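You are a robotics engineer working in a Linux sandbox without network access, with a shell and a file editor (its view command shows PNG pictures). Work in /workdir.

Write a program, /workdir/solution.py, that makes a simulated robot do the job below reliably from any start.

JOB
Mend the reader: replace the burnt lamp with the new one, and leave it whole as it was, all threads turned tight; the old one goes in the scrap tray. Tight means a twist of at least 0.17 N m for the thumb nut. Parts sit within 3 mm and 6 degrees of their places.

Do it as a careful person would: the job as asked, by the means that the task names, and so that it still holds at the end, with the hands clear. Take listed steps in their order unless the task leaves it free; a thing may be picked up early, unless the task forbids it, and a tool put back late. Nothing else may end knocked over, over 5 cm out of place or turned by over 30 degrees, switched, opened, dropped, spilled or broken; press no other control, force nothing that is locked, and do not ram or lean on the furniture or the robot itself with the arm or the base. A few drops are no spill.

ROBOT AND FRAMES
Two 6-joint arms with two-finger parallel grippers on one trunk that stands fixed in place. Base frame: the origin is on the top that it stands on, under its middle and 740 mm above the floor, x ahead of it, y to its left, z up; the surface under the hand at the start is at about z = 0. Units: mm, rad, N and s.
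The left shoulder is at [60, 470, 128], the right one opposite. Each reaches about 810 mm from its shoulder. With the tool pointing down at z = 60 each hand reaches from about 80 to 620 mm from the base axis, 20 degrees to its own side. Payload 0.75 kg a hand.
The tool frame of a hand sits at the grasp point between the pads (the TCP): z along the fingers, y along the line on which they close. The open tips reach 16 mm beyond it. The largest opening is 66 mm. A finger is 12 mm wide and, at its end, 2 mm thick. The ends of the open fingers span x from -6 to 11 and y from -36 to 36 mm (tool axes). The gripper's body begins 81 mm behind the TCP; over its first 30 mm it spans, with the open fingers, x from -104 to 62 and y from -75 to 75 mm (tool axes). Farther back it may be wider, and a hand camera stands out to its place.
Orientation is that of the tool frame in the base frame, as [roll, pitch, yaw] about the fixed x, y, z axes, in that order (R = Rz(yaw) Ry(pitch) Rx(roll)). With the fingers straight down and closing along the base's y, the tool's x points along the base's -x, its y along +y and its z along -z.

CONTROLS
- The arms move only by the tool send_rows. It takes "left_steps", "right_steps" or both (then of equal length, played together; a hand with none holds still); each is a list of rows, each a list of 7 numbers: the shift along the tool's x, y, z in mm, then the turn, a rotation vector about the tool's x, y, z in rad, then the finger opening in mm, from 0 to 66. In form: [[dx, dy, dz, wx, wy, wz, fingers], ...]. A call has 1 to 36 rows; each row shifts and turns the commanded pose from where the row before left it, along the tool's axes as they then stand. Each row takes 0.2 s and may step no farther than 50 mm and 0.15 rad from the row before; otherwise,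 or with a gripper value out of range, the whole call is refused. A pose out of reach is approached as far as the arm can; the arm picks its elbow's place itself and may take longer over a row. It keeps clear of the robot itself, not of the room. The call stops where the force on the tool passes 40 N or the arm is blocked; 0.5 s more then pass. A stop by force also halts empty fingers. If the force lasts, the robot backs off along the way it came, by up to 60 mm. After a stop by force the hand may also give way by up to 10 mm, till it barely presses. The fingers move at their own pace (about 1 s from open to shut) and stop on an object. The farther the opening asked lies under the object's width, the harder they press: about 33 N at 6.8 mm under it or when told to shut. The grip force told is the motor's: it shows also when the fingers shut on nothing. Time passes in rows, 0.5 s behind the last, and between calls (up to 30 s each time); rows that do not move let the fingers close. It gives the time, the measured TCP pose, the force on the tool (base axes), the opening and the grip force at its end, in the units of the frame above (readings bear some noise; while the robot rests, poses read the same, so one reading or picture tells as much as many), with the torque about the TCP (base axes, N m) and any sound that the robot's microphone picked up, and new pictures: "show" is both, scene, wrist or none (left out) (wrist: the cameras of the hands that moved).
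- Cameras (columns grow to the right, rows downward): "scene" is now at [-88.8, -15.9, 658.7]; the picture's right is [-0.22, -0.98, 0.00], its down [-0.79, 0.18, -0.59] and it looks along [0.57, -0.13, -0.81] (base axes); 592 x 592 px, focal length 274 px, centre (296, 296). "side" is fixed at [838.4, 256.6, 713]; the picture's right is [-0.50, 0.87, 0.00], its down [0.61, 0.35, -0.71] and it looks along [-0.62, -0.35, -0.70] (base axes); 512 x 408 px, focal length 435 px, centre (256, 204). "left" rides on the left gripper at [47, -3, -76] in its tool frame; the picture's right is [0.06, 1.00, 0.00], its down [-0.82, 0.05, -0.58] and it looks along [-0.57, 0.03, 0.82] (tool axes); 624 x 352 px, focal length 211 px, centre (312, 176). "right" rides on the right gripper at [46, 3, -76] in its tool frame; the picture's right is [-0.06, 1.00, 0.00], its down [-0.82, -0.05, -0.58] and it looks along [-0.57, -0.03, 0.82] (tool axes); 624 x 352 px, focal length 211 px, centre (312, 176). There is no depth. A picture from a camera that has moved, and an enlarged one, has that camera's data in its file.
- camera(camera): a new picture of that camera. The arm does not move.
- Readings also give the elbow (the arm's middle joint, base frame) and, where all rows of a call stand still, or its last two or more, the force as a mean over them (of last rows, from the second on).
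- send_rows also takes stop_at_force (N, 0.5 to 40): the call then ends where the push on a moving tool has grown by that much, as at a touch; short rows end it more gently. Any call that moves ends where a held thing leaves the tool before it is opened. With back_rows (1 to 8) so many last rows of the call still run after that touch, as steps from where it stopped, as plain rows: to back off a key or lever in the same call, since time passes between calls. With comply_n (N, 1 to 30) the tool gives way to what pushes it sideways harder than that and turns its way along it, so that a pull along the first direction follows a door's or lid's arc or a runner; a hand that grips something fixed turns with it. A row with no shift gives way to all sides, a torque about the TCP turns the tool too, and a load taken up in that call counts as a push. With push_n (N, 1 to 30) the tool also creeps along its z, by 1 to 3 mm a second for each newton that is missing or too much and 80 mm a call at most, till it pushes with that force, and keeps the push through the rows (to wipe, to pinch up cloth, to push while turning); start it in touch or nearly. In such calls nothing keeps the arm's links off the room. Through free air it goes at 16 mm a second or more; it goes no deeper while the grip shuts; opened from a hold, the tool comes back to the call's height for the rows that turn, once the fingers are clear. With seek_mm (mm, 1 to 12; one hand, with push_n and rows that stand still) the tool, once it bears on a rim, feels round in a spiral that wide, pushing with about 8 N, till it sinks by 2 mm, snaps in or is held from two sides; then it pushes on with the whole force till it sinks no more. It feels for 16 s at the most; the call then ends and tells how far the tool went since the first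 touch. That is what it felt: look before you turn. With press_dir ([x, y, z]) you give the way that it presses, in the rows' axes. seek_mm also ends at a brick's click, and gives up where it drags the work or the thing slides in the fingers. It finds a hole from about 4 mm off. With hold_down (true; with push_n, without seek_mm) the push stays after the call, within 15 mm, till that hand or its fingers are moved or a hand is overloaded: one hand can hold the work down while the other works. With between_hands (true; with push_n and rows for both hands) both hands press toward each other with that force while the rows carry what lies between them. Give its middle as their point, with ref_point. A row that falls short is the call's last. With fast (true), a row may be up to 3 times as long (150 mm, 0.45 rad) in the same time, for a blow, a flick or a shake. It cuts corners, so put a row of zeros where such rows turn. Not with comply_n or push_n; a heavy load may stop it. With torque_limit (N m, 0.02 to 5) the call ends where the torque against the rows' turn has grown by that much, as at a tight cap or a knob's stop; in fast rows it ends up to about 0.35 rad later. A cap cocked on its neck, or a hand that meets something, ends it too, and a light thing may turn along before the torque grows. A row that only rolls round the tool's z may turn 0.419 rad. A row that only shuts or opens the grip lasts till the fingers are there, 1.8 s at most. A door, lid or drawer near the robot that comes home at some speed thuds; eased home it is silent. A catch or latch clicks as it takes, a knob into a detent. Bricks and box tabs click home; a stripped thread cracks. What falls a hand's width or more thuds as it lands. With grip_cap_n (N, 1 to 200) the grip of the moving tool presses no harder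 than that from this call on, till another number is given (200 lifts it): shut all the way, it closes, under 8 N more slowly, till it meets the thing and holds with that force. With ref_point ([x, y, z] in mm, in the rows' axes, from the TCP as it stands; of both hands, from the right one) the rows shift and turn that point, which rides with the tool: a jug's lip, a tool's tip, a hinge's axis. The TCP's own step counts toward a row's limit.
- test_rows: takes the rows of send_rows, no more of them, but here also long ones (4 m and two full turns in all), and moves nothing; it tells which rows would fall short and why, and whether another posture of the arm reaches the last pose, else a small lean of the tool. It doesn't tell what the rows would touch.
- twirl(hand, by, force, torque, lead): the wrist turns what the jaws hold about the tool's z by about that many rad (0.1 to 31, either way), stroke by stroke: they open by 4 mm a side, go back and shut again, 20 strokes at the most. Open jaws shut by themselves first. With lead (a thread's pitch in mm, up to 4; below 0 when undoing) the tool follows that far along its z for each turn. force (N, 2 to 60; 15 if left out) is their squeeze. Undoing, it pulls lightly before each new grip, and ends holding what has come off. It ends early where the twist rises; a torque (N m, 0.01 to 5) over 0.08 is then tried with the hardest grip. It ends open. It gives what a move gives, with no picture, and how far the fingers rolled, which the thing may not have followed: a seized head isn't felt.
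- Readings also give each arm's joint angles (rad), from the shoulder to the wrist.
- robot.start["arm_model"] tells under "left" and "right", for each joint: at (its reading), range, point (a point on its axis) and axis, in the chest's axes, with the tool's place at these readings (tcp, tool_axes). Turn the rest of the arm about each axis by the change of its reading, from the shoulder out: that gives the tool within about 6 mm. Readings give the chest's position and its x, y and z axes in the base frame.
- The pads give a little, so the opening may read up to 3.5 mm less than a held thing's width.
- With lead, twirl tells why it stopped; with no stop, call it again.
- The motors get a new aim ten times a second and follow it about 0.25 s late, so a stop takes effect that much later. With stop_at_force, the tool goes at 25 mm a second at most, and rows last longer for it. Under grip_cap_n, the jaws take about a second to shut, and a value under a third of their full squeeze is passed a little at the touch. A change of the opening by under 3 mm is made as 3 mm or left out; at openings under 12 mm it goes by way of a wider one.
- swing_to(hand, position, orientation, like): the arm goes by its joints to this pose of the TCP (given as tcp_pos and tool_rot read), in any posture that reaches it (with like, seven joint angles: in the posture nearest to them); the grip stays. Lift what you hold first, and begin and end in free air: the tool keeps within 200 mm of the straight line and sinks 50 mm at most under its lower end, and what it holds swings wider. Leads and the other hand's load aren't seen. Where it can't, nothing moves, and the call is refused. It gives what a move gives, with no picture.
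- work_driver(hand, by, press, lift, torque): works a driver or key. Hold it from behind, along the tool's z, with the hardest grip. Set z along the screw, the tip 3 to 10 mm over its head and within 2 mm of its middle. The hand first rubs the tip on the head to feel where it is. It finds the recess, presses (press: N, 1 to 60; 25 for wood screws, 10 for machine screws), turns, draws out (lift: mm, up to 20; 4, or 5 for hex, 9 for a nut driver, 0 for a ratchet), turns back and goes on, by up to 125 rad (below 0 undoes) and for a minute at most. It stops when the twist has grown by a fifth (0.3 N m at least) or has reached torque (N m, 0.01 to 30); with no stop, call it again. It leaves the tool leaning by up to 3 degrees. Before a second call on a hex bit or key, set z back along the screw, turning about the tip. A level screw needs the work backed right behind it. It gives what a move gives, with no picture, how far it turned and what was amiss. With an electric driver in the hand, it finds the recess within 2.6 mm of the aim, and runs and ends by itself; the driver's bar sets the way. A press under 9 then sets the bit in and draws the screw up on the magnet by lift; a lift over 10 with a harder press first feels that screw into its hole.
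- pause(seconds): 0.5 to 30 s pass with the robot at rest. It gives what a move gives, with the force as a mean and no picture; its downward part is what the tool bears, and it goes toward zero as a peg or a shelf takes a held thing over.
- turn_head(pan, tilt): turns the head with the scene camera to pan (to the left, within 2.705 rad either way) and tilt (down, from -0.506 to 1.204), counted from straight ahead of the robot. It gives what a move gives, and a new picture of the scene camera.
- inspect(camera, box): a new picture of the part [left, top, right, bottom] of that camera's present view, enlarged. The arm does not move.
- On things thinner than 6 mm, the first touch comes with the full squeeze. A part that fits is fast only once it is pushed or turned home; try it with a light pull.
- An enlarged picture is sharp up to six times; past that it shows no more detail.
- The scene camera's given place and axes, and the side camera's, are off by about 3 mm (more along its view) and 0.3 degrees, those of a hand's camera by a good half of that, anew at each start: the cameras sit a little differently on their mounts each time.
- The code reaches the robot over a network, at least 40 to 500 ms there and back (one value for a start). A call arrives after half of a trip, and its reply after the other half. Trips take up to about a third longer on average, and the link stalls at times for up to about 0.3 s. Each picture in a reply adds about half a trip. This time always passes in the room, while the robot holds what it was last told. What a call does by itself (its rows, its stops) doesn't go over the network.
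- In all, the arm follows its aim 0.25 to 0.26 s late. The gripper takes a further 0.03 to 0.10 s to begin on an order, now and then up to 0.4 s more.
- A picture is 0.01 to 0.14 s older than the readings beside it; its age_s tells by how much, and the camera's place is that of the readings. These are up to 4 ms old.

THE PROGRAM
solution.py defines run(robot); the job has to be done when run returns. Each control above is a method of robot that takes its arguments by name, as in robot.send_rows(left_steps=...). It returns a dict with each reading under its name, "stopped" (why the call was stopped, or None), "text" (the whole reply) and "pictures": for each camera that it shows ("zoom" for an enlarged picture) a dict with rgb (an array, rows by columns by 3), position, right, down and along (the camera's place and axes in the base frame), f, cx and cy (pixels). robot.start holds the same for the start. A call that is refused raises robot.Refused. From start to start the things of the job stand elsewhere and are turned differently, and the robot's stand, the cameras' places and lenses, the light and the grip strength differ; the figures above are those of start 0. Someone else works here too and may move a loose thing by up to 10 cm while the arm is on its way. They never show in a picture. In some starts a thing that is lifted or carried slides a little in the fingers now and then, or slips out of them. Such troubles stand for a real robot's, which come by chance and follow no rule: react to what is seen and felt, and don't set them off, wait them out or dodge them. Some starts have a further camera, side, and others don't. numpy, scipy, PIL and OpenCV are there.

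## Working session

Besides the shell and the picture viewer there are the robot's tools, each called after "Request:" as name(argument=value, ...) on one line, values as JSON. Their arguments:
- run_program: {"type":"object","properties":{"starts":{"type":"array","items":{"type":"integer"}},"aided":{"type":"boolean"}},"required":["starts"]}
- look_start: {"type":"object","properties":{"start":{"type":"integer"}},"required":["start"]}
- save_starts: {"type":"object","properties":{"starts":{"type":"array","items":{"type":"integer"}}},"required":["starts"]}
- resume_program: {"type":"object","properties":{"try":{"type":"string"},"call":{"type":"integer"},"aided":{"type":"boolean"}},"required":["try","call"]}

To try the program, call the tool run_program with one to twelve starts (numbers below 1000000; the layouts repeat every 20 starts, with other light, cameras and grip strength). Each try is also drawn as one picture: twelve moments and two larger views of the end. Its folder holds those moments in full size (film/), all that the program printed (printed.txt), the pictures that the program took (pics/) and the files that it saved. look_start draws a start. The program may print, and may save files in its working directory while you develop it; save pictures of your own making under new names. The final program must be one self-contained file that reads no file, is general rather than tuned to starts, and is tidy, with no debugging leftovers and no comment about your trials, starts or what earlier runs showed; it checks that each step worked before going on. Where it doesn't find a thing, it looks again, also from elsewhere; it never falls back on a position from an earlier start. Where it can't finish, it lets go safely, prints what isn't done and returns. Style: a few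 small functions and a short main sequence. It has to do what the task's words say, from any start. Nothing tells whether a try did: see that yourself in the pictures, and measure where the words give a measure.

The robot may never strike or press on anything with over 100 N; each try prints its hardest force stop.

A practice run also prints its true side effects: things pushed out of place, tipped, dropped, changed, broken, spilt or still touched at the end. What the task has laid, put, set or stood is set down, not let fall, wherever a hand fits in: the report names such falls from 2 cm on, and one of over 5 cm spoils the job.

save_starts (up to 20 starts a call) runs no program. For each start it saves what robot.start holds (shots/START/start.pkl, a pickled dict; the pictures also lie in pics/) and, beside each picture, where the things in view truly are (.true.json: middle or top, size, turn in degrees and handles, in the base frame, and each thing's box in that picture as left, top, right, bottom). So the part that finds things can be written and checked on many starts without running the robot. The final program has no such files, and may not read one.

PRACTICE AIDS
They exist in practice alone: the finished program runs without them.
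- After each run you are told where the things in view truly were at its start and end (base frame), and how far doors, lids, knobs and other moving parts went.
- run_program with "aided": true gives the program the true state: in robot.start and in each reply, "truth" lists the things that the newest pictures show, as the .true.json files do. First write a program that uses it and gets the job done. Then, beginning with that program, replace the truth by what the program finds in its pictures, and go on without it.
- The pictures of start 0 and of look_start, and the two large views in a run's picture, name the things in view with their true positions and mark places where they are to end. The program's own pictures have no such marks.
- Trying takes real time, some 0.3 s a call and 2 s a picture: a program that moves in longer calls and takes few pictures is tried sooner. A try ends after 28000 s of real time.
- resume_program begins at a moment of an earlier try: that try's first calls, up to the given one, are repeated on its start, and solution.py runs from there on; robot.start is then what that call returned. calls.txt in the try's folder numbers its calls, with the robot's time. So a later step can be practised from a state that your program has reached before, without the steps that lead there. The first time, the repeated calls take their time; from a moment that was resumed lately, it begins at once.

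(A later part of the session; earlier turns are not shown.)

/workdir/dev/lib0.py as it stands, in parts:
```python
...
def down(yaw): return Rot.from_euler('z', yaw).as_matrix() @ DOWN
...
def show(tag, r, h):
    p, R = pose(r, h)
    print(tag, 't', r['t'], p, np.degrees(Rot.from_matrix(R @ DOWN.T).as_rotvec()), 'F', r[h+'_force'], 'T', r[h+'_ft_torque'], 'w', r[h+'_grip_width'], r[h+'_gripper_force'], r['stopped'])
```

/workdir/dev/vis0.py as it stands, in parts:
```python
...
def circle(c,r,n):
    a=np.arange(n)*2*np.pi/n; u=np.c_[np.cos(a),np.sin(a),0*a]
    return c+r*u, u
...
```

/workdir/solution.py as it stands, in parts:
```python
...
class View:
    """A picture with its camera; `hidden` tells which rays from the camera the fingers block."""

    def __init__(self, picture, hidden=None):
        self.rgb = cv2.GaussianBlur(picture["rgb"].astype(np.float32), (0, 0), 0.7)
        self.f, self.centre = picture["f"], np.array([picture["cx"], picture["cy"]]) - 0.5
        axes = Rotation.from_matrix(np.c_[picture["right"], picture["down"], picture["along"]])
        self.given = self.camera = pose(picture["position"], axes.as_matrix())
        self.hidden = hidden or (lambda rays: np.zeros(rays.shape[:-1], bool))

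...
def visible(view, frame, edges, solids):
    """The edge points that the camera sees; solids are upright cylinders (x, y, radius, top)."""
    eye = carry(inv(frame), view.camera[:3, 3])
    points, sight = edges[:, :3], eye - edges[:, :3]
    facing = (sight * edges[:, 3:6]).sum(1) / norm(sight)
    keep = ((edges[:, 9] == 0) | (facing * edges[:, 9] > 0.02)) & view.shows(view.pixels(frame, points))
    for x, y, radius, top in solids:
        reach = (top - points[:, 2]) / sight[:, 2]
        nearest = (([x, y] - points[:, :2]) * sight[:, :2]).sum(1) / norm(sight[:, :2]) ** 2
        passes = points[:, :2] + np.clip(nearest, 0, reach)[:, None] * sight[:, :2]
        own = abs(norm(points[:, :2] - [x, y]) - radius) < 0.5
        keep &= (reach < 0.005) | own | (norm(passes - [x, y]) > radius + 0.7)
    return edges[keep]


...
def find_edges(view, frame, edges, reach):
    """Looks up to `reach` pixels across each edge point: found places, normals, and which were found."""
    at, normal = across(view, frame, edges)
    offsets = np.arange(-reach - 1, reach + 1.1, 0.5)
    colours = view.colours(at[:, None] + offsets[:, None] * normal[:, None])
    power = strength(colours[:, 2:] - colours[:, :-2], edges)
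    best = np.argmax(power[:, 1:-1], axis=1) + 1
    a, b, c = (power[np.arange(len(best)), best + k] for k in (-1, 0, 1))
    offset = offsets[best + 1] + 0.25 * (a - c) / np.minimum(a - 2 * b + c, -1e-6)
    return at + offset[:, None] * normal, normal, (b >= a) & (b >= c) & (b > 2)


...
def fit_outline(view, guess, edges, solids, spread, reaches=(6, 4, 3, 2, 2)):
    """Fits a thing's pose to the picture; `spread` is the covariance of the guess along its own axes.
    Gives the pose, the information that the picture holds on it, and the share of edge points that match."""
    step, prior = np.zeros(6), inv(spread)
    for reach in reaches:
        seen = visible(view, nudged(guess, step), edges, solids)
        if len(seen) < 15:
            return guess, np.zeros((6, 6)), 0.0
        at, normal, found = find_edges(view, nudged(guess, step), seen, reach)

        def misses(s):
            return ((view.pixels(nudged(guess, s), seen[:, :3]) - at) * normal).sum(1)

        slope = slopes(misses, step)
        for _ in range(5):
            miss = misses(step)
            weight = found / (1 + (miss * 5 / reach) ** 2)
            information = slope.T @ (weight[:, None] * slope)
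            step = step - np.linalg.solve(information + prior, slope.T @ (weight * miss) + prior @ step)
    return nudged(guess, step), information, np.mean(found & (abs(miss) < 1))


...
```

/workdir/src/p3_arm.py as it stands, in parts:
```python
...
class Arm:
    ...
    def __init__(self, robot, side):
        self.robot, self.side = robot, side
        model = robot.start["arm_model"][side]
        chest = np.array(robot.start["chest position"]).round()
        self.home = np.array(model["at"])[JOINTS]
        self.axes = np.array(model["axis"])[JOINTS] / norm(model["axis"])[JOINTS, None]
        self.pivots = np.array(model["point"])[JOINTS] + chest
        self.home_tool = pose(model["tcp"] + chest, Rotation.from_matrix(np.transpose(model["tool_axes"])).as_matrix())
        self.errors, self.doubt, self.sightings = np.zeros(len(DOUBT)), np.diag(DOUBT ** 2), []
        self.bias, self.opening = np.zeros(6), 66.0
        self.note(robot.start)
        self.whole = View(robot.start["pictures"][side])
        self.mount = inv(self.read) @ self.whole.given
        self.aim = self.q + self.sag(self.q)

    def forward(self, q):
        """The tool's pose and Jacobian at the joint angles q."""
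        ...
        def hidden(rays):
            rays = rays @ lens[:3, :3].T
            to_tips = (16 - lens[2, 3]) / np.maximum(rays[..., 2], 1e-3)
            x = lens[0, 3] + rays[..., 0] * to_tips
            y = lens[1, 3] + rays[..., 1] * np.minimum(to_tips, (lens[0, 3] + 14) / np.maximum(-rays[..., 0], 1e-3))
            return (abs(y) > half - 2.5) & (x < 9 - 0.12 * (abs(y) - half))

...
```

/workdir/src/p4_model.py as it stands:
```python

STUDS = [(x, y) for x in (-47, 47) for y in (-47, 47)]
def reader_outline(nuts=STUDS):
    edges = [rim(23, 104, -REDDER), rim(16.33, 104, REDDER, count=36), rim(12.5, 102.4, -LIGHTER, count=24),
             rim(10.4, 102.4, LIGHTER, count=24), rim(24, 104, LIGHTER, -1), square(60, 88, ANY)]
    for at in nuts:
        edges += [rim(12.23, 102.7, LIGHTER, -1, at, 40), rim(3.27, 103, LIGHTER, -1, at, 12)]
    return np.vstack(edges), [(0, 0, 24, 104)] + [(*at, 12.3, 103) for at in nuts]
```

View /workdir/pics/m.png

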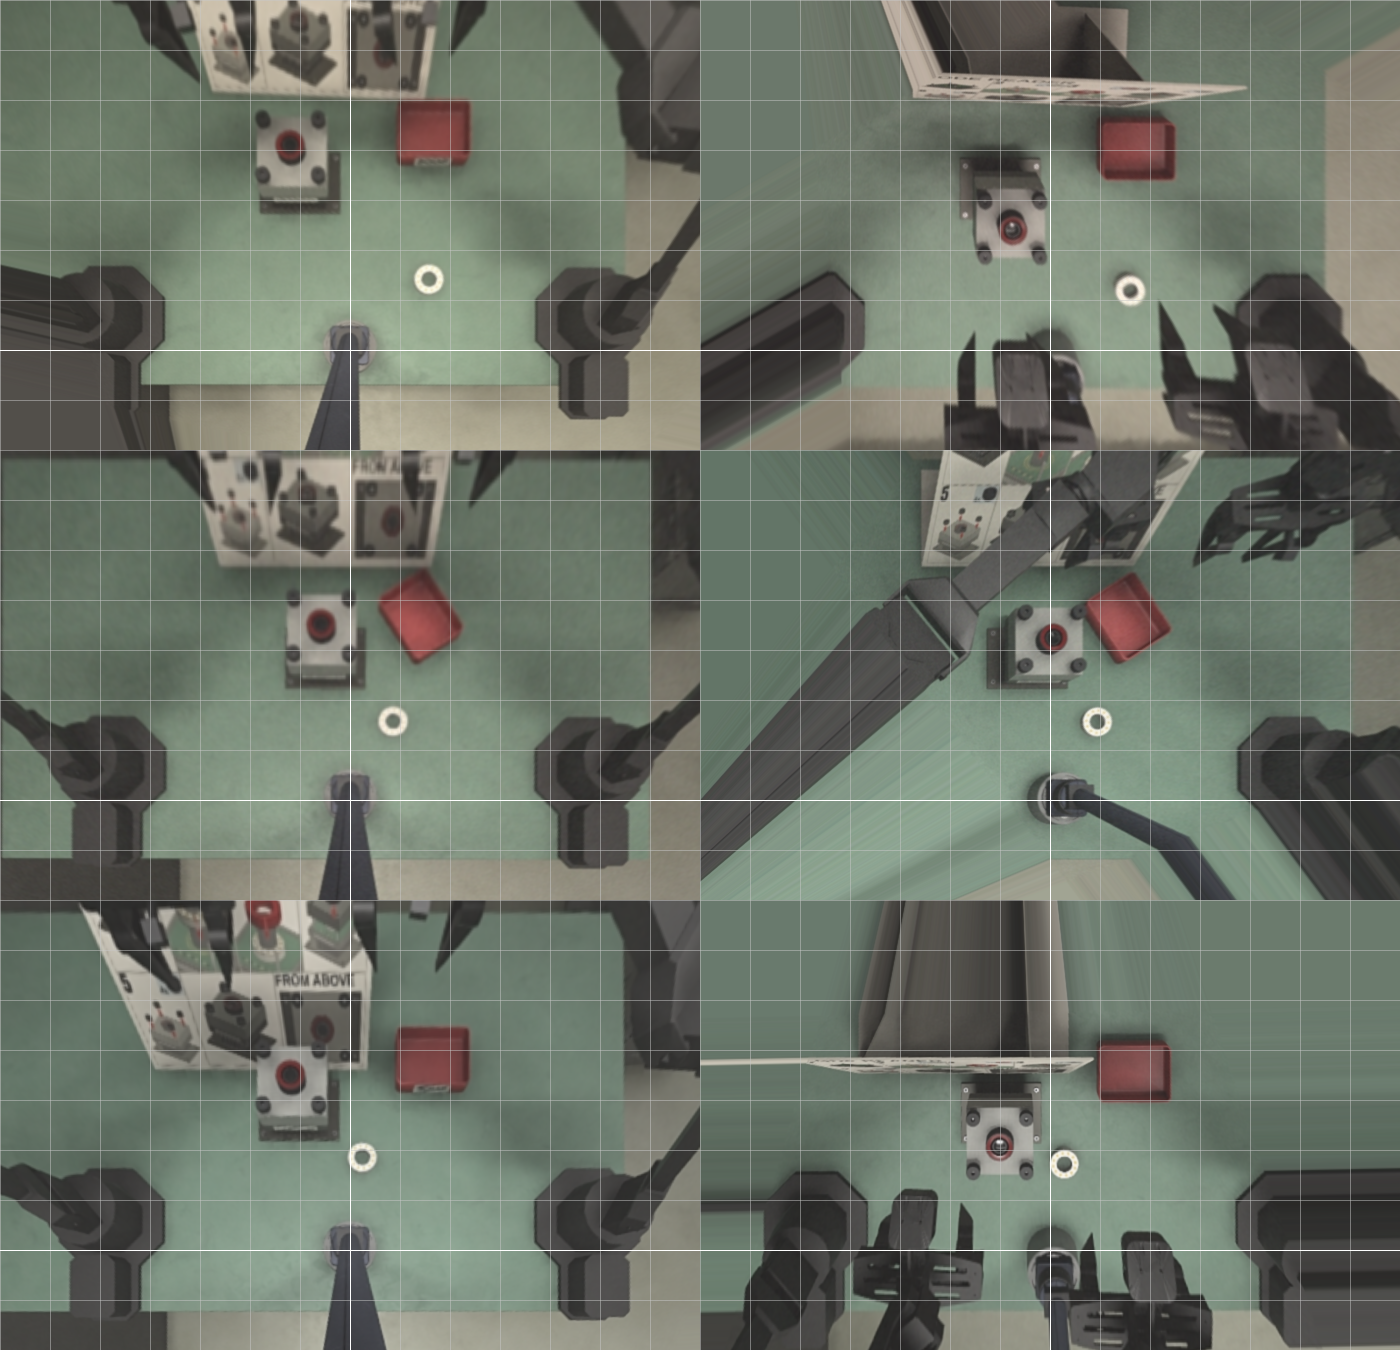

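```bash
cd /workdir && cat > src/p1_geom.py <<'EOF'
"""Mends the reader: nuts, cover and diffuser come off, the lamp is changed, and all goes back on.

The things are found by fitting their outlines to pictures. Each arm first looks at the reader from
several sides to learn how its true pose differs from its readings. Units: mm, rad, N.
"""
import itertools

import cv2
import numpy as np
from scipy.optimize import least_squares
from scipy.spatial.transform import Rotation


class Failed(Exception):
    """A step that could not be done."""


class Lost(Failed):
    """A thing is not where it was thought to be."""


# ---------------------------------------------------------------- poses

UP = np.array([0.0, 0.0, 1.0])
BASE = np.eye(4)
inv = np.linalg.inv


def pose(position=(0, 0, 0), turn=(0, 0, 0)):
    """A 4 x 4 pose from a position and a rotation vector or matrix."""
    result = np.eye(4)
    result[:3, :3] = turn if np.ndim(turn) == 2 else Rotation.from_rotvec(turn).as_matrix()
    result[:3, 3] = position
    return result


def upright(position=(0, 0, 0), yaw=0.0):
    return pose(position, yaw * UP)


def hand_at(position, yaw=0.0, lean=0.0):
    """The pose of a tool that points down, or leans about the line on which it closes."""
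    return upright(position, yaw) @ pose(turn=(0, np.pi + lean, 0))


def six(frame):
    """Position and rotation vector of a pose."""
    return np.r_[frame[:3, 3], Rotation.from_matrix(frame[:3, :3]).as_rotvec()]


def nudged(frame, step):
    """The pose shifted and turned along its own axes."""
    return frame @ pose(step[:3], step[3:])


def raised(frame, height):
    return pose(height * UP) @ frame


def gap(a, b):
    """The shift and turn, in base axes, that take pose b to pose a."""
    return np.r_[a[:3, 3] - b[:3, 3], Rotation.from_matrix(a[:3, :3] @ b[:3, :3].T).as_rotvec()]


def carry(frame, points):
    return np.asarray(points, float) @ frame[:3, :3].T + frame[:3, 3]


def yaw_of(frame):
    return np.arctan2(-frame[0, 1], frame[1, 1])


def wrapped(angle, period=2 * np.pi):
    return (angle + period / 2) % period - period / 2


def norm(vectors):
    return np.linalg.norm(vectors, axis=-1)


def lattice(xs, ys, zs):
    return np.stack(np.meshgrid(xs, ys, zs, indexing="ij"), -1).reshape(-1, 3).astype(float)


def either_way(span, step):
    """Even steps from -span to span."""
    return np.arange(-(span // step), span // step + 1) * step


def slopes(function, at, step=1e-5):
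    base = function(at)
    return np.array([function(at + step * axis) - base for axis in np.eye(len(at))]).T / step
EOF
cat > src/p2_vision.py <<'EOF'


# ---------------------------------------------------------------- fitting outlines to pictures
# An outline is a table of edge points: place, outward normal, tangent, outward change of colour, and the
# side it shows on (1: towards the camera, -1: away from it, 0: all round).

PLACE, OUT, TANGENT, CHANGE, SIDE = slice(0, 3), slice(3, 6), slice(6, 9), slice(9, 12), 12
LIGHTER = np.array([1, 1, 1]) / 3
REDDER = np.array([1.0, -1.0, 0.0])
GREENER = np.array([-1.0, 1.5, -0.5])
ANY = np.zeros(3)


def rim(radius, z, change, side=0, count=48):
    """The outline of a level circle."""
    angle = np.arange(count) * 2 * np.pi / count
    out = np.c_[np.cos(angle), np.sin(angle), np.zeros(count)]
    return np.c_[z * UP + radius * out, out, np.cross(UP, out), np.tile([*change, side], (count, 1))]


def line(start, end, out, change, side=0, count=24):
    """The outline of a straight edge."""
    tangent = np.subtract(end, start) / norm(np.subtract(end, start))
    return np.c_[np.linspace(start, end, count), np.tile([*out, *tangent, *change, side], (count, 1))]


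def oblong(half, z, change, side=0, count=24):
    """The outline of a level rectangle, less its corners."""
    outs = np.array([[1, 0, 0], [0, 1, 0], [-1, 0, 0], [0, -1, 0]])
    return np.vstack([line(*((out + end * np.cross(UP, out)) * [*half, 0] + z * UP for end in (-0.88, 0.88)),
                           out, change, side, count) for out in outs])


def placed(frame, edges):
    """The outline carried into another frame."""
    turn = frame[:3, :3].T
    return np.c_[carry(frame, edges[:, PLACE]), edges[:, OUT] @ turn, edges[:, TANGENT] @ turn, edges[:, CHANGE.start:]]


class View:
    """A picture with its camera; `hidden` tells which rays from the camera the fingers block."""

    def __init__(self, picture, hidden=None):
        self.rgb = cv2.GaussianBlur(picture["rgb"].astype(np.float32), (0, 0), 0.7)
        self.size = np.array(self.rgb.shape[1::-1])
        self.f, self.centre = picture["f"], np.array([picture["cx"], picture["cy"]]) - 0.5
        axes = Rotation.from_matrix(np.c_[picture["right"], picture["down"], picture["along"]])
        self.given = self.camera = pose(picture["position"], axes.as_matrix())
        self.hidden = hidden

    def pixels(self, points, frame=BASE):
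        rays = carry(inv(self.camera) @ frame, points)
        return self.f * rays[..., :2] / np.maximum(rays[..., 2:], 1e-3) + self.centre

    def shows(self, pixels):
        inside = ((pixels > 2) & (pixels < self.size - 3)).all(-1)
        if self.hidden is None:
            return inside
        return inside & ~self.hidden(np.insert((pixels - self.centre) / self.f, 2, 1.0, axis=-1))

    def colours(self, pixels):
        return cv2.remap(self.rgb, pixels.astype(np.float32), None, cv2.INTER_LINEAR, borderMode=cv2.BORDER_REPLICATE)

    def box_round(self, points):
        """The part of the picture that holds the points, for an enlargement."""
        at = self.pixels(points)
        span = self.size * np.clip(((np.ptp(at, axis=0) + 24) / self.size).max(), 1 / 6, 1)
        corner = np.clip((at.min(0) + at.max(0) - span) / 2, 0, self.size - span)
        return [int(edge) for edge in (*corner, *(corner + span))]


def strength(step, edges):
    """How well steps of colour (sample, edge point, rgb) match what each edge point expects."""
    either = np.hypot(step @ LIGHTER, 2 * step @ GREENER)
    return np.where(edges[:, CHANGE].any(-1), (step * edges[:, CHANGE]).sum(-1), either)


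def on_show(view, points, edges):
    """Which edge points, at these places, lie on the side where they show."""
    sight = view.camera[:3, 3] - points
    return (edges[:, SIDE] == 0) | ((sight * edges[:, OUT]).sum(-1) * edges[:, SIDE] > 0.02 * norm(sight))


def find(view, edges, spots, turns, blur):
    """Tries an outline at all spots and turns, to within `blur` mm. Gives the best pose and its score, up to 1."""
    best, best_score = BASE, -1.0
    for turn, some in itertools.product(turns, np.array_split(spots, len(spots) // 4000 + 1)):
        turned = placed(turn, edges)
        points = some[:, None] + turned[:, PLACE]
        inner, outer = (view.pixels(points + way * blur * turned[:, OUT]) for way in (-1, 1))
        facing = on_show(view, points, turned)
        counted = facing & view.shows(outer) & view.shows(inner)
        match = np.tanh(strength(view.colours(outer) - view.colours(inner), edges) / 20)
        scores = (match * counted).sum(1) / np.maximum(counted.sum(1), 0.6 * facing.sum(1) + 1)
        if scores.max() > best_score:
            best, best_score = pose(some[scores.argmax()]) @ turn, scores.max()
    return best, best_score


def visible(view, frame, edges, solids):
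    """The edge points that the camera sees; solids are upright cylinders (x, y, radius, top)."""
    there = placed(frame, edges)
    keep = on_show(view, there[:, PLACE], there) & view.shows(view.pixels(there[:, PLACE]))
    points = edges[:, PLACE]
    sight = carry(inv(frame), view.camera[:3, 3]) - points
    for x, y, radius, top in solids:
        reach = (top - points[:, 2]) / sight[:, 2]
        nearest = (([x, y] - points[:, :2]) * sight[:, :2]).sum(1) / norm(sight[:, :2]) ** 2
        passes = points[:, :2] + np.clip(nearest, 0, reach)[:, None] * sight[:, :2]
        own = abs(norm(points[:, :2] - [x, y]) - radius) < 0.5
        keep &= (reach < 0.005) | own | (norm(passes - [x, y]) > radius + 0.7)
    return edges[keep]


def find_edges(view, frame, edges, reach):
    """Looks up to `reach` pixels across each edge point: found places, normals, and which were found."""
    at = view.pixels(edges[:, PLACE], frame)
    along, outward = (view.pixels(edges[:, PLACE] + 0.1 * edges[:, way], frame) - at for way in (TANGENT, OUT))
    normal = np.c_[along[:, 1], -along[:, 0]] / norm(along)[:, None]
    normal *= np.sign((outward * normal).sum(1))[:, None]
    offsets = np.arange(-reach - 1, reach + 1.1, 0.5)
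    colours = view.colours(at + offsets[:, None, None] * normal)
    power = strength(colours[2:] - colours[:-2], edges)
    best = np.argmax(power[1:-1], axis=0) + 1
    a, b, c = (power[best + k, np.arange(len(best))] for k in (-1, 0, 1))
    offset = offsets[best + 1] + np.clip(0.25 * (a - c) / np.minimum(a - 2 * b + c, -1e-6), -1, 1)
    return at + offset[:, None] * normal, normal, (b >= a) & (b >= c) & (b > 2)


def fit_outline(view, guess, edges, solids, spread, reaches=(6, 4, 3, 2, 2)):
    """Fits a thing's pose to the picture; `spread` is the covariance of the guess along its own axes.
    Gives the pose, the information that the picture holds on it, and the share of edge points that match."""
    step, prior = np.zeros(6), inv(spread)
    for reach in reaches:
        seen = visible(view, nudged(guess, step), edges, solids)
        if len(seen) < 15:
            return guess, np.zeros((6, 6)), 0.0
        at, normal, found = find_edges(view, nudged(guess, step), seen, reach)

        def misses(s):
            return ((view.pixels(seen[:, PLACE], nudged(guess, s)) - at) * normal).sum(1)

        slope = slopes(misses, step)
        for _ in range(5):
            miss = misses(step)
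            weight = found / (1 + (miss * 5 / reach) ** 2)
            information = slope.T @ (weight[:, None] * slope)
            step = step - np.linalg.solve(information + prior, slope.T @ (weight * miss) + prior @ step)
    return nudged(guess, step), information, np.mean(found & (abs(miss) < 1))
EOF
cat > src/p3_things.py <<'EOF'


# ---------------------------------------------------------------- the things of the job

STUDS = np.array([(-47, 47, 0), (47, -47, 0), (47, 47, 0), (-47, -47, 0)])
BOARD, COVER_TOP, READER_TOP = 58, 88, 104
TRAY_FLOOR = 4


class Thing:
    """A box with rounded corners whose pose is that of its foot. `width` and `grip` tell where the fingers
    take it; it looks the same again after a turn by `period`, or always if that is None."""

    def __init__(self, name, height, radius=0, half=(0, 0), edges=(), solids=(), width=0, grip=19, period=None,
                 lean=0, at=None):
        self.name, self.height, self.radius, self.half, self.lean = name, height, radius, np.array(half), lean
        self.edges, self.solids, self.period = np.vstack(edges) if len(edges) else None, solids, period
        self.width, self.grip = width, grip
        self.pose = None if at is None else pose(at)

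    @property
    def position(self):
        return self.pose[:3, 3]

    @property
    def extent(self):
        return norm(self.half) + self.radius

    def distance(self, points):
        local = carry(inv(self.pose), points)
        local[..., 0] -= self.lean * local[..., 2]
        aside = norm(np.maximum(abs(local[..., :2]) - self.half, 0)) - self.radius
        return np.maximum(aside, local[..., 2] - self.height)


def new_nut(number):
    edges = [rim(12.23, 14.7, LIGHTER, -1, 40), rim(3.27, 15, LIGHTER, -1, 12), rim(12.23, 4.3, LIGHTER, 1, 40)]
    return Thing(f"thumb nut {number}", 15, 12.3, edges=edges, width=24, grip=19.5)


def new_cover():
    edges = [rim(23, 46, -REDDER), rim(16.33, 46, REDDER, count=36), rim(24, 46, LIGHTER, -1), oblong((60, 60), 30, ANY)]
    return Thing("cover", 46, half=(60, 60), edges=edges, solids=[(0, 0, 24, 46)], width=48, grip=49.5, period=np.pi / 2)


def new_reader():
    edges = [placed(pose(BOARD * UP), new_cover().edges)]
    edges += [placed(pose(stud + COVER_TOP * UP), new_nut(0).edges[:52]) for stud in STUDS]
    solids = [(0, 0, 24, READER_TOP)] + [(x, y, 12.3, COVER_TOP + 15) for x, y, _ in STUDS]
    return Thing("reader", READER_TOP, half=(61, 61), edges=edges, solids=solids, period=np.pi / 2)


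def new_ring(name, change, hole):
    """A lamp or the diffuser; `change` is how the colour changes from it to its surroundings."""
    edges = [rim(28, 12, change, -1, 64), rim(hole, 12, -change, 1, 48)]
    return Thing(name, 12, 28, edges=edges, width=56)


def new_tray():
    edges = [oblong((70, 55), 30, -REDDER, -1, 14), oblong((69, 54), 1, -REDDER, 1, 14)]
    return Thing("scrap tray", 30, half=(70, 55), edges=edges, period=np.pi)


def new_leaflet():
    lean = np.tan(np.radians(30))
    up = np.array([lean, 0, 1]) / np.hypot(lean, 1)
    low, high = (np.array([[-20 + lean * z, y, z] for y in (-210, 210)]) for z in (0, 265))
    edges = [line(*low, -up, -LIGHTER), line(*high, up, -LIGHTER, count=10),
             line(low[0], high[0], (0, -1, 0), -LIGHTER, count=12), line(low[1], high[1], (0, 1, 0), -LIGHTER, count=12)]
    return Thing("leaflet", 265, half=(20, 210), edges=edges, lean=lean, period=2 * np.pi)


def robot_body(arms):
    """The robot's own fixed parts, as things to keep clear of."""
    parts = [Thing("mast", 700, 26, at=(-5, 0, 0)), Thing("mast foot", 75, 50, at=(0, 0, 0))]
    for arm in arms:
        foot = (*arm.shoulder[:2], 0)
        parts += [Thing("shoulder", 200, 70, at=foot), Thing("arm foot", 40, 108, at=foot)]
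    return parts


def gripper_points(opening):
    """Points on the underside of a gripper, in its tool frame."""
    fingers = [(x * (1 + back / 32), side * (opening / 2 + y * (2 + 0.55 * back)), 16 - back)
               for back in range(0, 91, 10) for x in (-7, 0, 9) for y in (0, 1) for side in (-1, 1)]
    return np.vstack([fingers, lattice((-30, 0, 30), either_way(75, 15), (-81,)),
                      lattice(range(-104, -30, 15), (-30, 0, 30), (-81,)), lattice((25, 48, 70), (-25, 0, 25), (-62, -100))])
EOF
git mv 2>/dev/null; mv src/p3_arm.py /tmp/p3_arm_old.py; mv src/p4_model.py /tmp/p4_model_old.py
cat > src/p4_arm.py <<'EOF'


# ---------------------------------------------------------------- one arm

JOINTS = [0, 1, 3, 4, 5, 6]
STICTION = np.array([3.5, 9, 7, 2.5, 1.5, 4]) / 1000
# How far the arm may differ from its readings: joint zeros, sag of shoulder and elbow, the stand's
# place, the camera's place and turn on its mount, and the joints' scale.
DOUBT = np.r_[[0.04] * 6, 0.01, 0.01, 8, 8, 8, 2, 2, 2, [0.003] * 3, [0.01] * 6]
VIEW_NOISE = np.diag([0.15] * 3 + [0.001] * 3) ** 2
TIPS, OPEN, WRIST_STOP = 16, 66.0, 2.9


class Arm:
    """Moves one soft arm to true poses; it learns how they differ from its readings by looking at the reader."""

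    def __init__(self, robot, side):
        self.robot, self.side = robot, side
        model = robot.start["arm_model"][side]
        chest = np.array(robot.start["chest position"]).round()
        self.home = np.array(model["at"])[JOINTS]
        self.axes = np.array(model["axis"])[JOINTS] / norm(model["axis"])[JOINTS, None]
        self.pivots = np.array(model["point"])[JOINTS] + chest
        self.home_tool = pose(model["tcp"] + chest, Rotation.from_matrix(np.transpose(model["tool_axes"])).as_matrix())
        self.shoulder, self.spin = self.pivots[1], np.sign(self.axes[5, 2])
        self.errors, self.doubt, self.sightings = np.zeros(len(DOUBT)), np.diag(DOUBT ** 2), []
        self.bias, self.opening, self.load, self.held = np.zeros(6), OPEN, None, None
        self.note(robot.start)
        self.whole = View(robot.start["pictures"][side])
        self.mount = inv(self.read) @ self.whole.given
        self.aim = self.q + self.sag(self.q)

    # ------------------------------------------------------------ where it is

    def forward(self, q):
        """The tool's pose and Jacobian at the joint angles q."""
        frame, axes, pivots = BASE, [], []
        turns = Rotation.from_rotvec(self.axes * (q - self.home)[:, None]).as_matrix()
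        for axis, pivot, turn in zip(self.axes, self.pivots, turns):
            axes.append(frame[:3, :3] @ axis)
            pivots.append(carry(frame, pivot))
            frame = frame @ pose(pivot - turn @ pivot, turn)
        frame = frame @ self.home_tool
        return frame, np.c_[np.cross(axes, frame[:3, 3] - pivots), axes].T

    def levers(self, q):
        """How far the tool lies out from the shoulder and from the elbow, in half metres."""
        return -self.forward(q)[1][2, 1:3] / 500

    def sag(self, q):
        """How far the aim must lie from q to hold the arm there."""
        return np.r_[0, -0.018 * self.levers(q), 0, 0, 0] + self.bias

    def true(self, q, errors=None):
        """The tool's true pose at the joint readings q."""
        e = self.errors if errors is None else errors
        off = e[:6] + np.r_[0, e[6:8] * self.levers(q), 0, 0, 0] + e[17:] * (q - self.home)
        return pose(e[8:11]) @ self.forward(q + off)[0]

    def lens(self, errors=None):
        """The camera's true pose in the tool frame."""
        return nudged(BASE, (self.errors if errors is None else errors)[11:17]) @ self.mount

    def eye(self, q, errors=None):
        return self.true(q, errors) @ self.lens(errors)

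    @property
    def tool(self):
        return self.true(self.q)

    def outward(self, position):
        """How far out from the shoulder a place lies, and in which direction."""
        x, y = np.moveaxis(position[..., :2] - self.shoulder[:2], -1, 0)
        return np.hypot(x, y), np.arctan2(y, x)

    def reach(self, z):
        """How far out from the shoulder the tool works with ease at that height, pointing down."""
        return np.sqrt(590 ** 2 - (z + 200 - self.shoulder[2]) ** 2)

    def roll_for(self, goal):
        """About the wrist's roll that a pose calls for."""
        return self.spin * wrapped(yaw_of(goal) - self.outward(goal[:3, 3])[1])

    def solve(self, goal):
        """The joint readings at which the tool is truly at the goal."""
        q = np.r_[self.q[:5], self.roll_for(goal)]
        for _ in range(60):
            miss = gap(goal, self.true(q))
            if norm(miss[:3]) < 0.02 and norm(miss[3:]) < 1e-4:
                return np.r_[q[:5], np.clip(wrapped(q[5]), -3.03, 3.03)]
            step = np.linalg.solve(self.forward(q)[1], miss)
            q += step * min(1, 0.2 / abs(step).max())
            q[2] = max(q[2], 0.12)
        raise Failed(f"the {self.side} arm does not reach {goal[:3, 3].round()}")

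    def joints_at(self, read):
        """The joint readings, made finer by a read pose of the tool."""
        frame, jacobian = self.forward(self.q)
        weight = np.array([1, 1, 1, 200, 200, 200])
        system = np.r_[jacobian * weight[:, None], 50 * np.eye(6)]
        return self.q + np.linalg.lstsq(system, np.r_[gap(read, frame) * weight, np.zeros(6)], rcond=None)[0]

    def note(self, reply):
        self.reply = reply
        self.read = pose(reply[self.side + "_tcp_pos"], Rotation.from_euler("xyz", reply[self.side + "_tool_rot"]).as_matrix())
        self.q = np.array(reply[self.side + "_joint angles"])[JOINTS]
        self.q = self.joints_at(self.read)
        self.width = reply[self.side + "_grip_width"]
        self.twist = reply[self.side + "_ft_torque"][2]

    # ------------------------------------------------------------ what it sees

    def behind_fingers(self, rays):
        lens, half = self.lens(), self.width / 2
        rays = rays @ lens[:3, :3].T
        to_tips = (TIPS - lens[2, 3]) / np.maximum(rays[..., 2], 1e-3)
        x = lens[0, 3] + rays[..., 0] * to_tips
        y = lens[1, 3] + rays[..., 1] * np.minimum(to_tips, (lens[0, 3] + 14) / np.maximum(-rays[..., 0], 1e-3))
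        return (abs(y) > half - 2) & (x < 9 - 0.12 * (abs(y) - half))

    def picture(self, points=None):
        """A new view from the hand's camera, placed where the camera truly is; enlarged round the points, if given."""
        if points is None:
            picture = self.robot.camera(camera=self.side)["pictures"][self.side]
        else:
            self.whole.camera = self.eye(self.q)
            picture = self.robot.inspect(camera=self.side, box=self.whole.box_round(points))["pictures"]["zoom"]
        view = View(picture, self.behind_fingers)
        view.q = self.joints_at(view.given @ inv(self.mount))
        view.camera = self.eye(view.q)
        return view

    def measure_fingers(self):
        """Learns from the apparent spacing of the open fingertips how far behind them the camera sits."""
        edges = np.vstack([line((-2, y, TIPS), (7, y, TIPS), (0, -np.sign(y), 0), LIGHTER) for y in (-OPEN / 2, OPEN / 2)])
        view = self.picture(carry(self.tool, edges[:, PLACE]))
        view.camera, view.hidden = self.lens(), None
        guess = find(view, edges, lattice([0], either_way(4, 0.5), either_way(6, 1)), [BASE], 0.7)[0]
        seen, _, share = fit_outline(view, guess, edges, (), np.diag([0.01, 3, 3, 1e-4, 1e-4, 1e-4]) ** 2)
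        if share > 0.7:
            self.mount = pose(-seen[2, 3] * UP) @ self.mount if False else self.mount
            self.lens_z = view.camera[2, 3] - seen[2, 3]
        return share > 0.7

    def calibrate(self, view, thing, start, reaches):
        """Refines the arm's errors by a view of a thing whose pose is known. Tells if the outline matched."""
        frame = thing.pose
        lever = slopes(lambda e: six(inv(frame) @ view.camera @ inv(self.eye(view.q, e)) @ frame), self.errors)
        noise = slopes(lambda s: six(inv(frame) @ view.camera @ inv(nudged(view.camera, s)) @ frame), np.zeros(6))
        noise = noise @ VIEW_NOISE @ noise.T
        spread = lever @ self.doubt @ lever.T + noise
        seen, information, share = fit_outline(view, start, thing.edges, thing.solids, spread, reaches)
        if share > 0.6:
            sizes, directions = np.linalg.eigh(np.linalg.solve(np.eye(6) + information @ noise, information))
            self.sightings.append((view.q, inv(seen) @ view.camera, frame, (directions * np.sqrt(abs(sizes))).T))
            self.refit()
        return share > 0.6

    def refit(self):
        def misses(scaled):
            e = scaled * DOUBT
            views = [weight @ six(camera @ inv(self.eye(q, e)) @ frame) for q, camera, frame, weight in self.sightings]
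            return np.concatenate([scaled, [(self.lens(e)[2, 3] - self.lens_z) / 0.1], *views])

        best = least_squares(misses, self.errors / DOUBT, max_nfev=5)
        self.errors, self.doubt = best.x * DOUBT, inv(best.jac.T @ best.jac) * np.outer(DOUBT, DOUBT)

    # ------------------------------------------------------------ how it moves

    def send(self, steps, **options):
        """Plays steps of the aim. Gives the reason if the robot stopped them."""
        rows = [[*map(float, step), float(self.opening)] for step in steps]
        for first in range(0, len(rows), 36):
            self.note(self.robot.send_rows(**{self.side + "_steps": rows[first:first + 36]}, **options))
            if self.reply["stopped"]:
                self.aim = self.q + self.sag(self.q)
                break
        if self.load and self.width < self.load.width - 6:
            raise Lost(f"the {self.load.name} slipped from the fingers")
        return self.reply["stopped"]

    def way(self, start, end, shares):
        """Poses along the straight way between two postures."""
        a, b = self.forward(start)[0][:3, 3], self.forward(end)[0][:3, 3]
        return [pose(a + s * (b - a), self.forward(start + s * (end - start))[0][:3, :3]) for s in shares]

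    def steps(self, aim, pace):
        """Moves the aim smoothly, by about `pace` mm a row, and gives the steps."""
        start, self.aim = self.aim, aim
        sample = self.way(start, aim, np.linspace(0, 1, 9))
        length, turn = sum(norm(gap(b, a).reshape(2, 3)) for a, b in zip(sample, sample[1:]))
        shares = np.linspace(0, 1, int(max(length / pace, turn / 0.095)) + 2)
        path = self.way(start, aim, shares - 0.4 * np.sin(2 * np.pi * shares) / (2 * np.pi))
        return [six(inv(a) @ b) for a, b in zip(path, path[1:])]

    def drive(self, target, pace=30):
        """Takes up the joints' friction and moves to the joint readings, once."""
        slack = np.sign(target - self.q) * (abs(target - self.q) > 0.0006) * STICTION
        steps = self.steps(self.q + self.sag(self.q) + slack, 30) + self.steps(target + self.sag(target) + slack, pace)
        stopped = self.send(steps + [np.zeros(6)] * 2)
        if stopped:
            raise Failed(f"the {self.side} arm was stopped: {stopped}")

    def go(self, goal, within=None, pace=30):
        """Takes the tool to a true pose in free air; with `within` (mm) it goes on till it is that near."""
        for attempt in range(10):
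            target = self.trimmed(goal) if attempt else self.solve(goal)
            moved = abs(target - self.q) > 0.0006
            self.drive(target, pace)
            miss = gap(goal, self.tool)
            if norm(miss[:3]) > 15:
                raise Failed(f"the {self.side} arm fell short of {goal[:3, 3].round()}")
            self.bias = np.clip(self.bias + 0.4 * (target - self.q) * moved, -0.025, 0.025)
            if within is None or (norm(miss[:3] * [1, 1, 0.6]) < within and norm(miss[3:]) < 0.01 * within):
                break

    def trimmed(self, goal):
        """Joint readings for the goal that leave the wrist alone where it is nearly right."""
        target = self.solve(goal)
        left = np.r_[np.zeros(3), (self.q - target)[3:] * (abs(self.q - target)[3:] < 0.004)]
        jacobian = self.forward(target)[1][:3]
        return target + left - np.r_[np.linalg.solve(jacobian[:, :3], jacobian @ left), np.zeros(3)]

    def lower(self, goal, beyond):
        """Sinks to the goal, and at most `beyond` mm past it, till the tool bears on something.
        Gives how far above the goal that was."""
        for height in np.arange(self.tool[2, 3] - goal[2, 3] - 2.5, -beyond - 2.5, -2.5):
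            before = self.tool[2, 3]
            self.drive(self.solve(raised(goal, height)), pace=2)
            if before - self.tool[2, 3] < 0.6 and self.tool[2, 3] - goal[2, 3] - height > 2:
                break
        return self.tool[2, 3] - goal[2, 3]

    def relax(self):
        """Stops pressing."""
        self.drive(self.q)

    def roll(self, angle, step=0.41, **options):
        """Turns the wrist alone, anticlockwise as seen from above. Gives the reason if the robot stopped it."""
        count = int(abs(angle) / step) + 1
        self.aim = self.aim + np.r_[np.zeros(5), self.spin * angle]
        return self.send([np.r_[np.zeros(5), -angle / count]] * count, **options)

    def roll_to(self, angle, **options):
        return self.roll(angle - self.spin * self.aim[5], **options)

    def fingers(self, opening):
        self.opening = min(opening, OPEN)
        self.send([np.zeros(6)] * 2)
EOF
python3 - <<'EOF'
s=open('/workdir/src/p4_arm.py').read()
s=s.replace('''            self.mount = pose(-seen[2, 3] * UP) @ self.mount if False else self.mount
''','')
s=s.replace('''        self.aim = self.q + self.sag(self.q)

    # ---''','''        self.lens_z = self.mount[2, 3]
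        self.aim = self.q + self.sag(self.q)

    # ---''',1)
open('/workdir/src/p4_arm.py','w').write(s)
EOF
```

```text
(no output)
```

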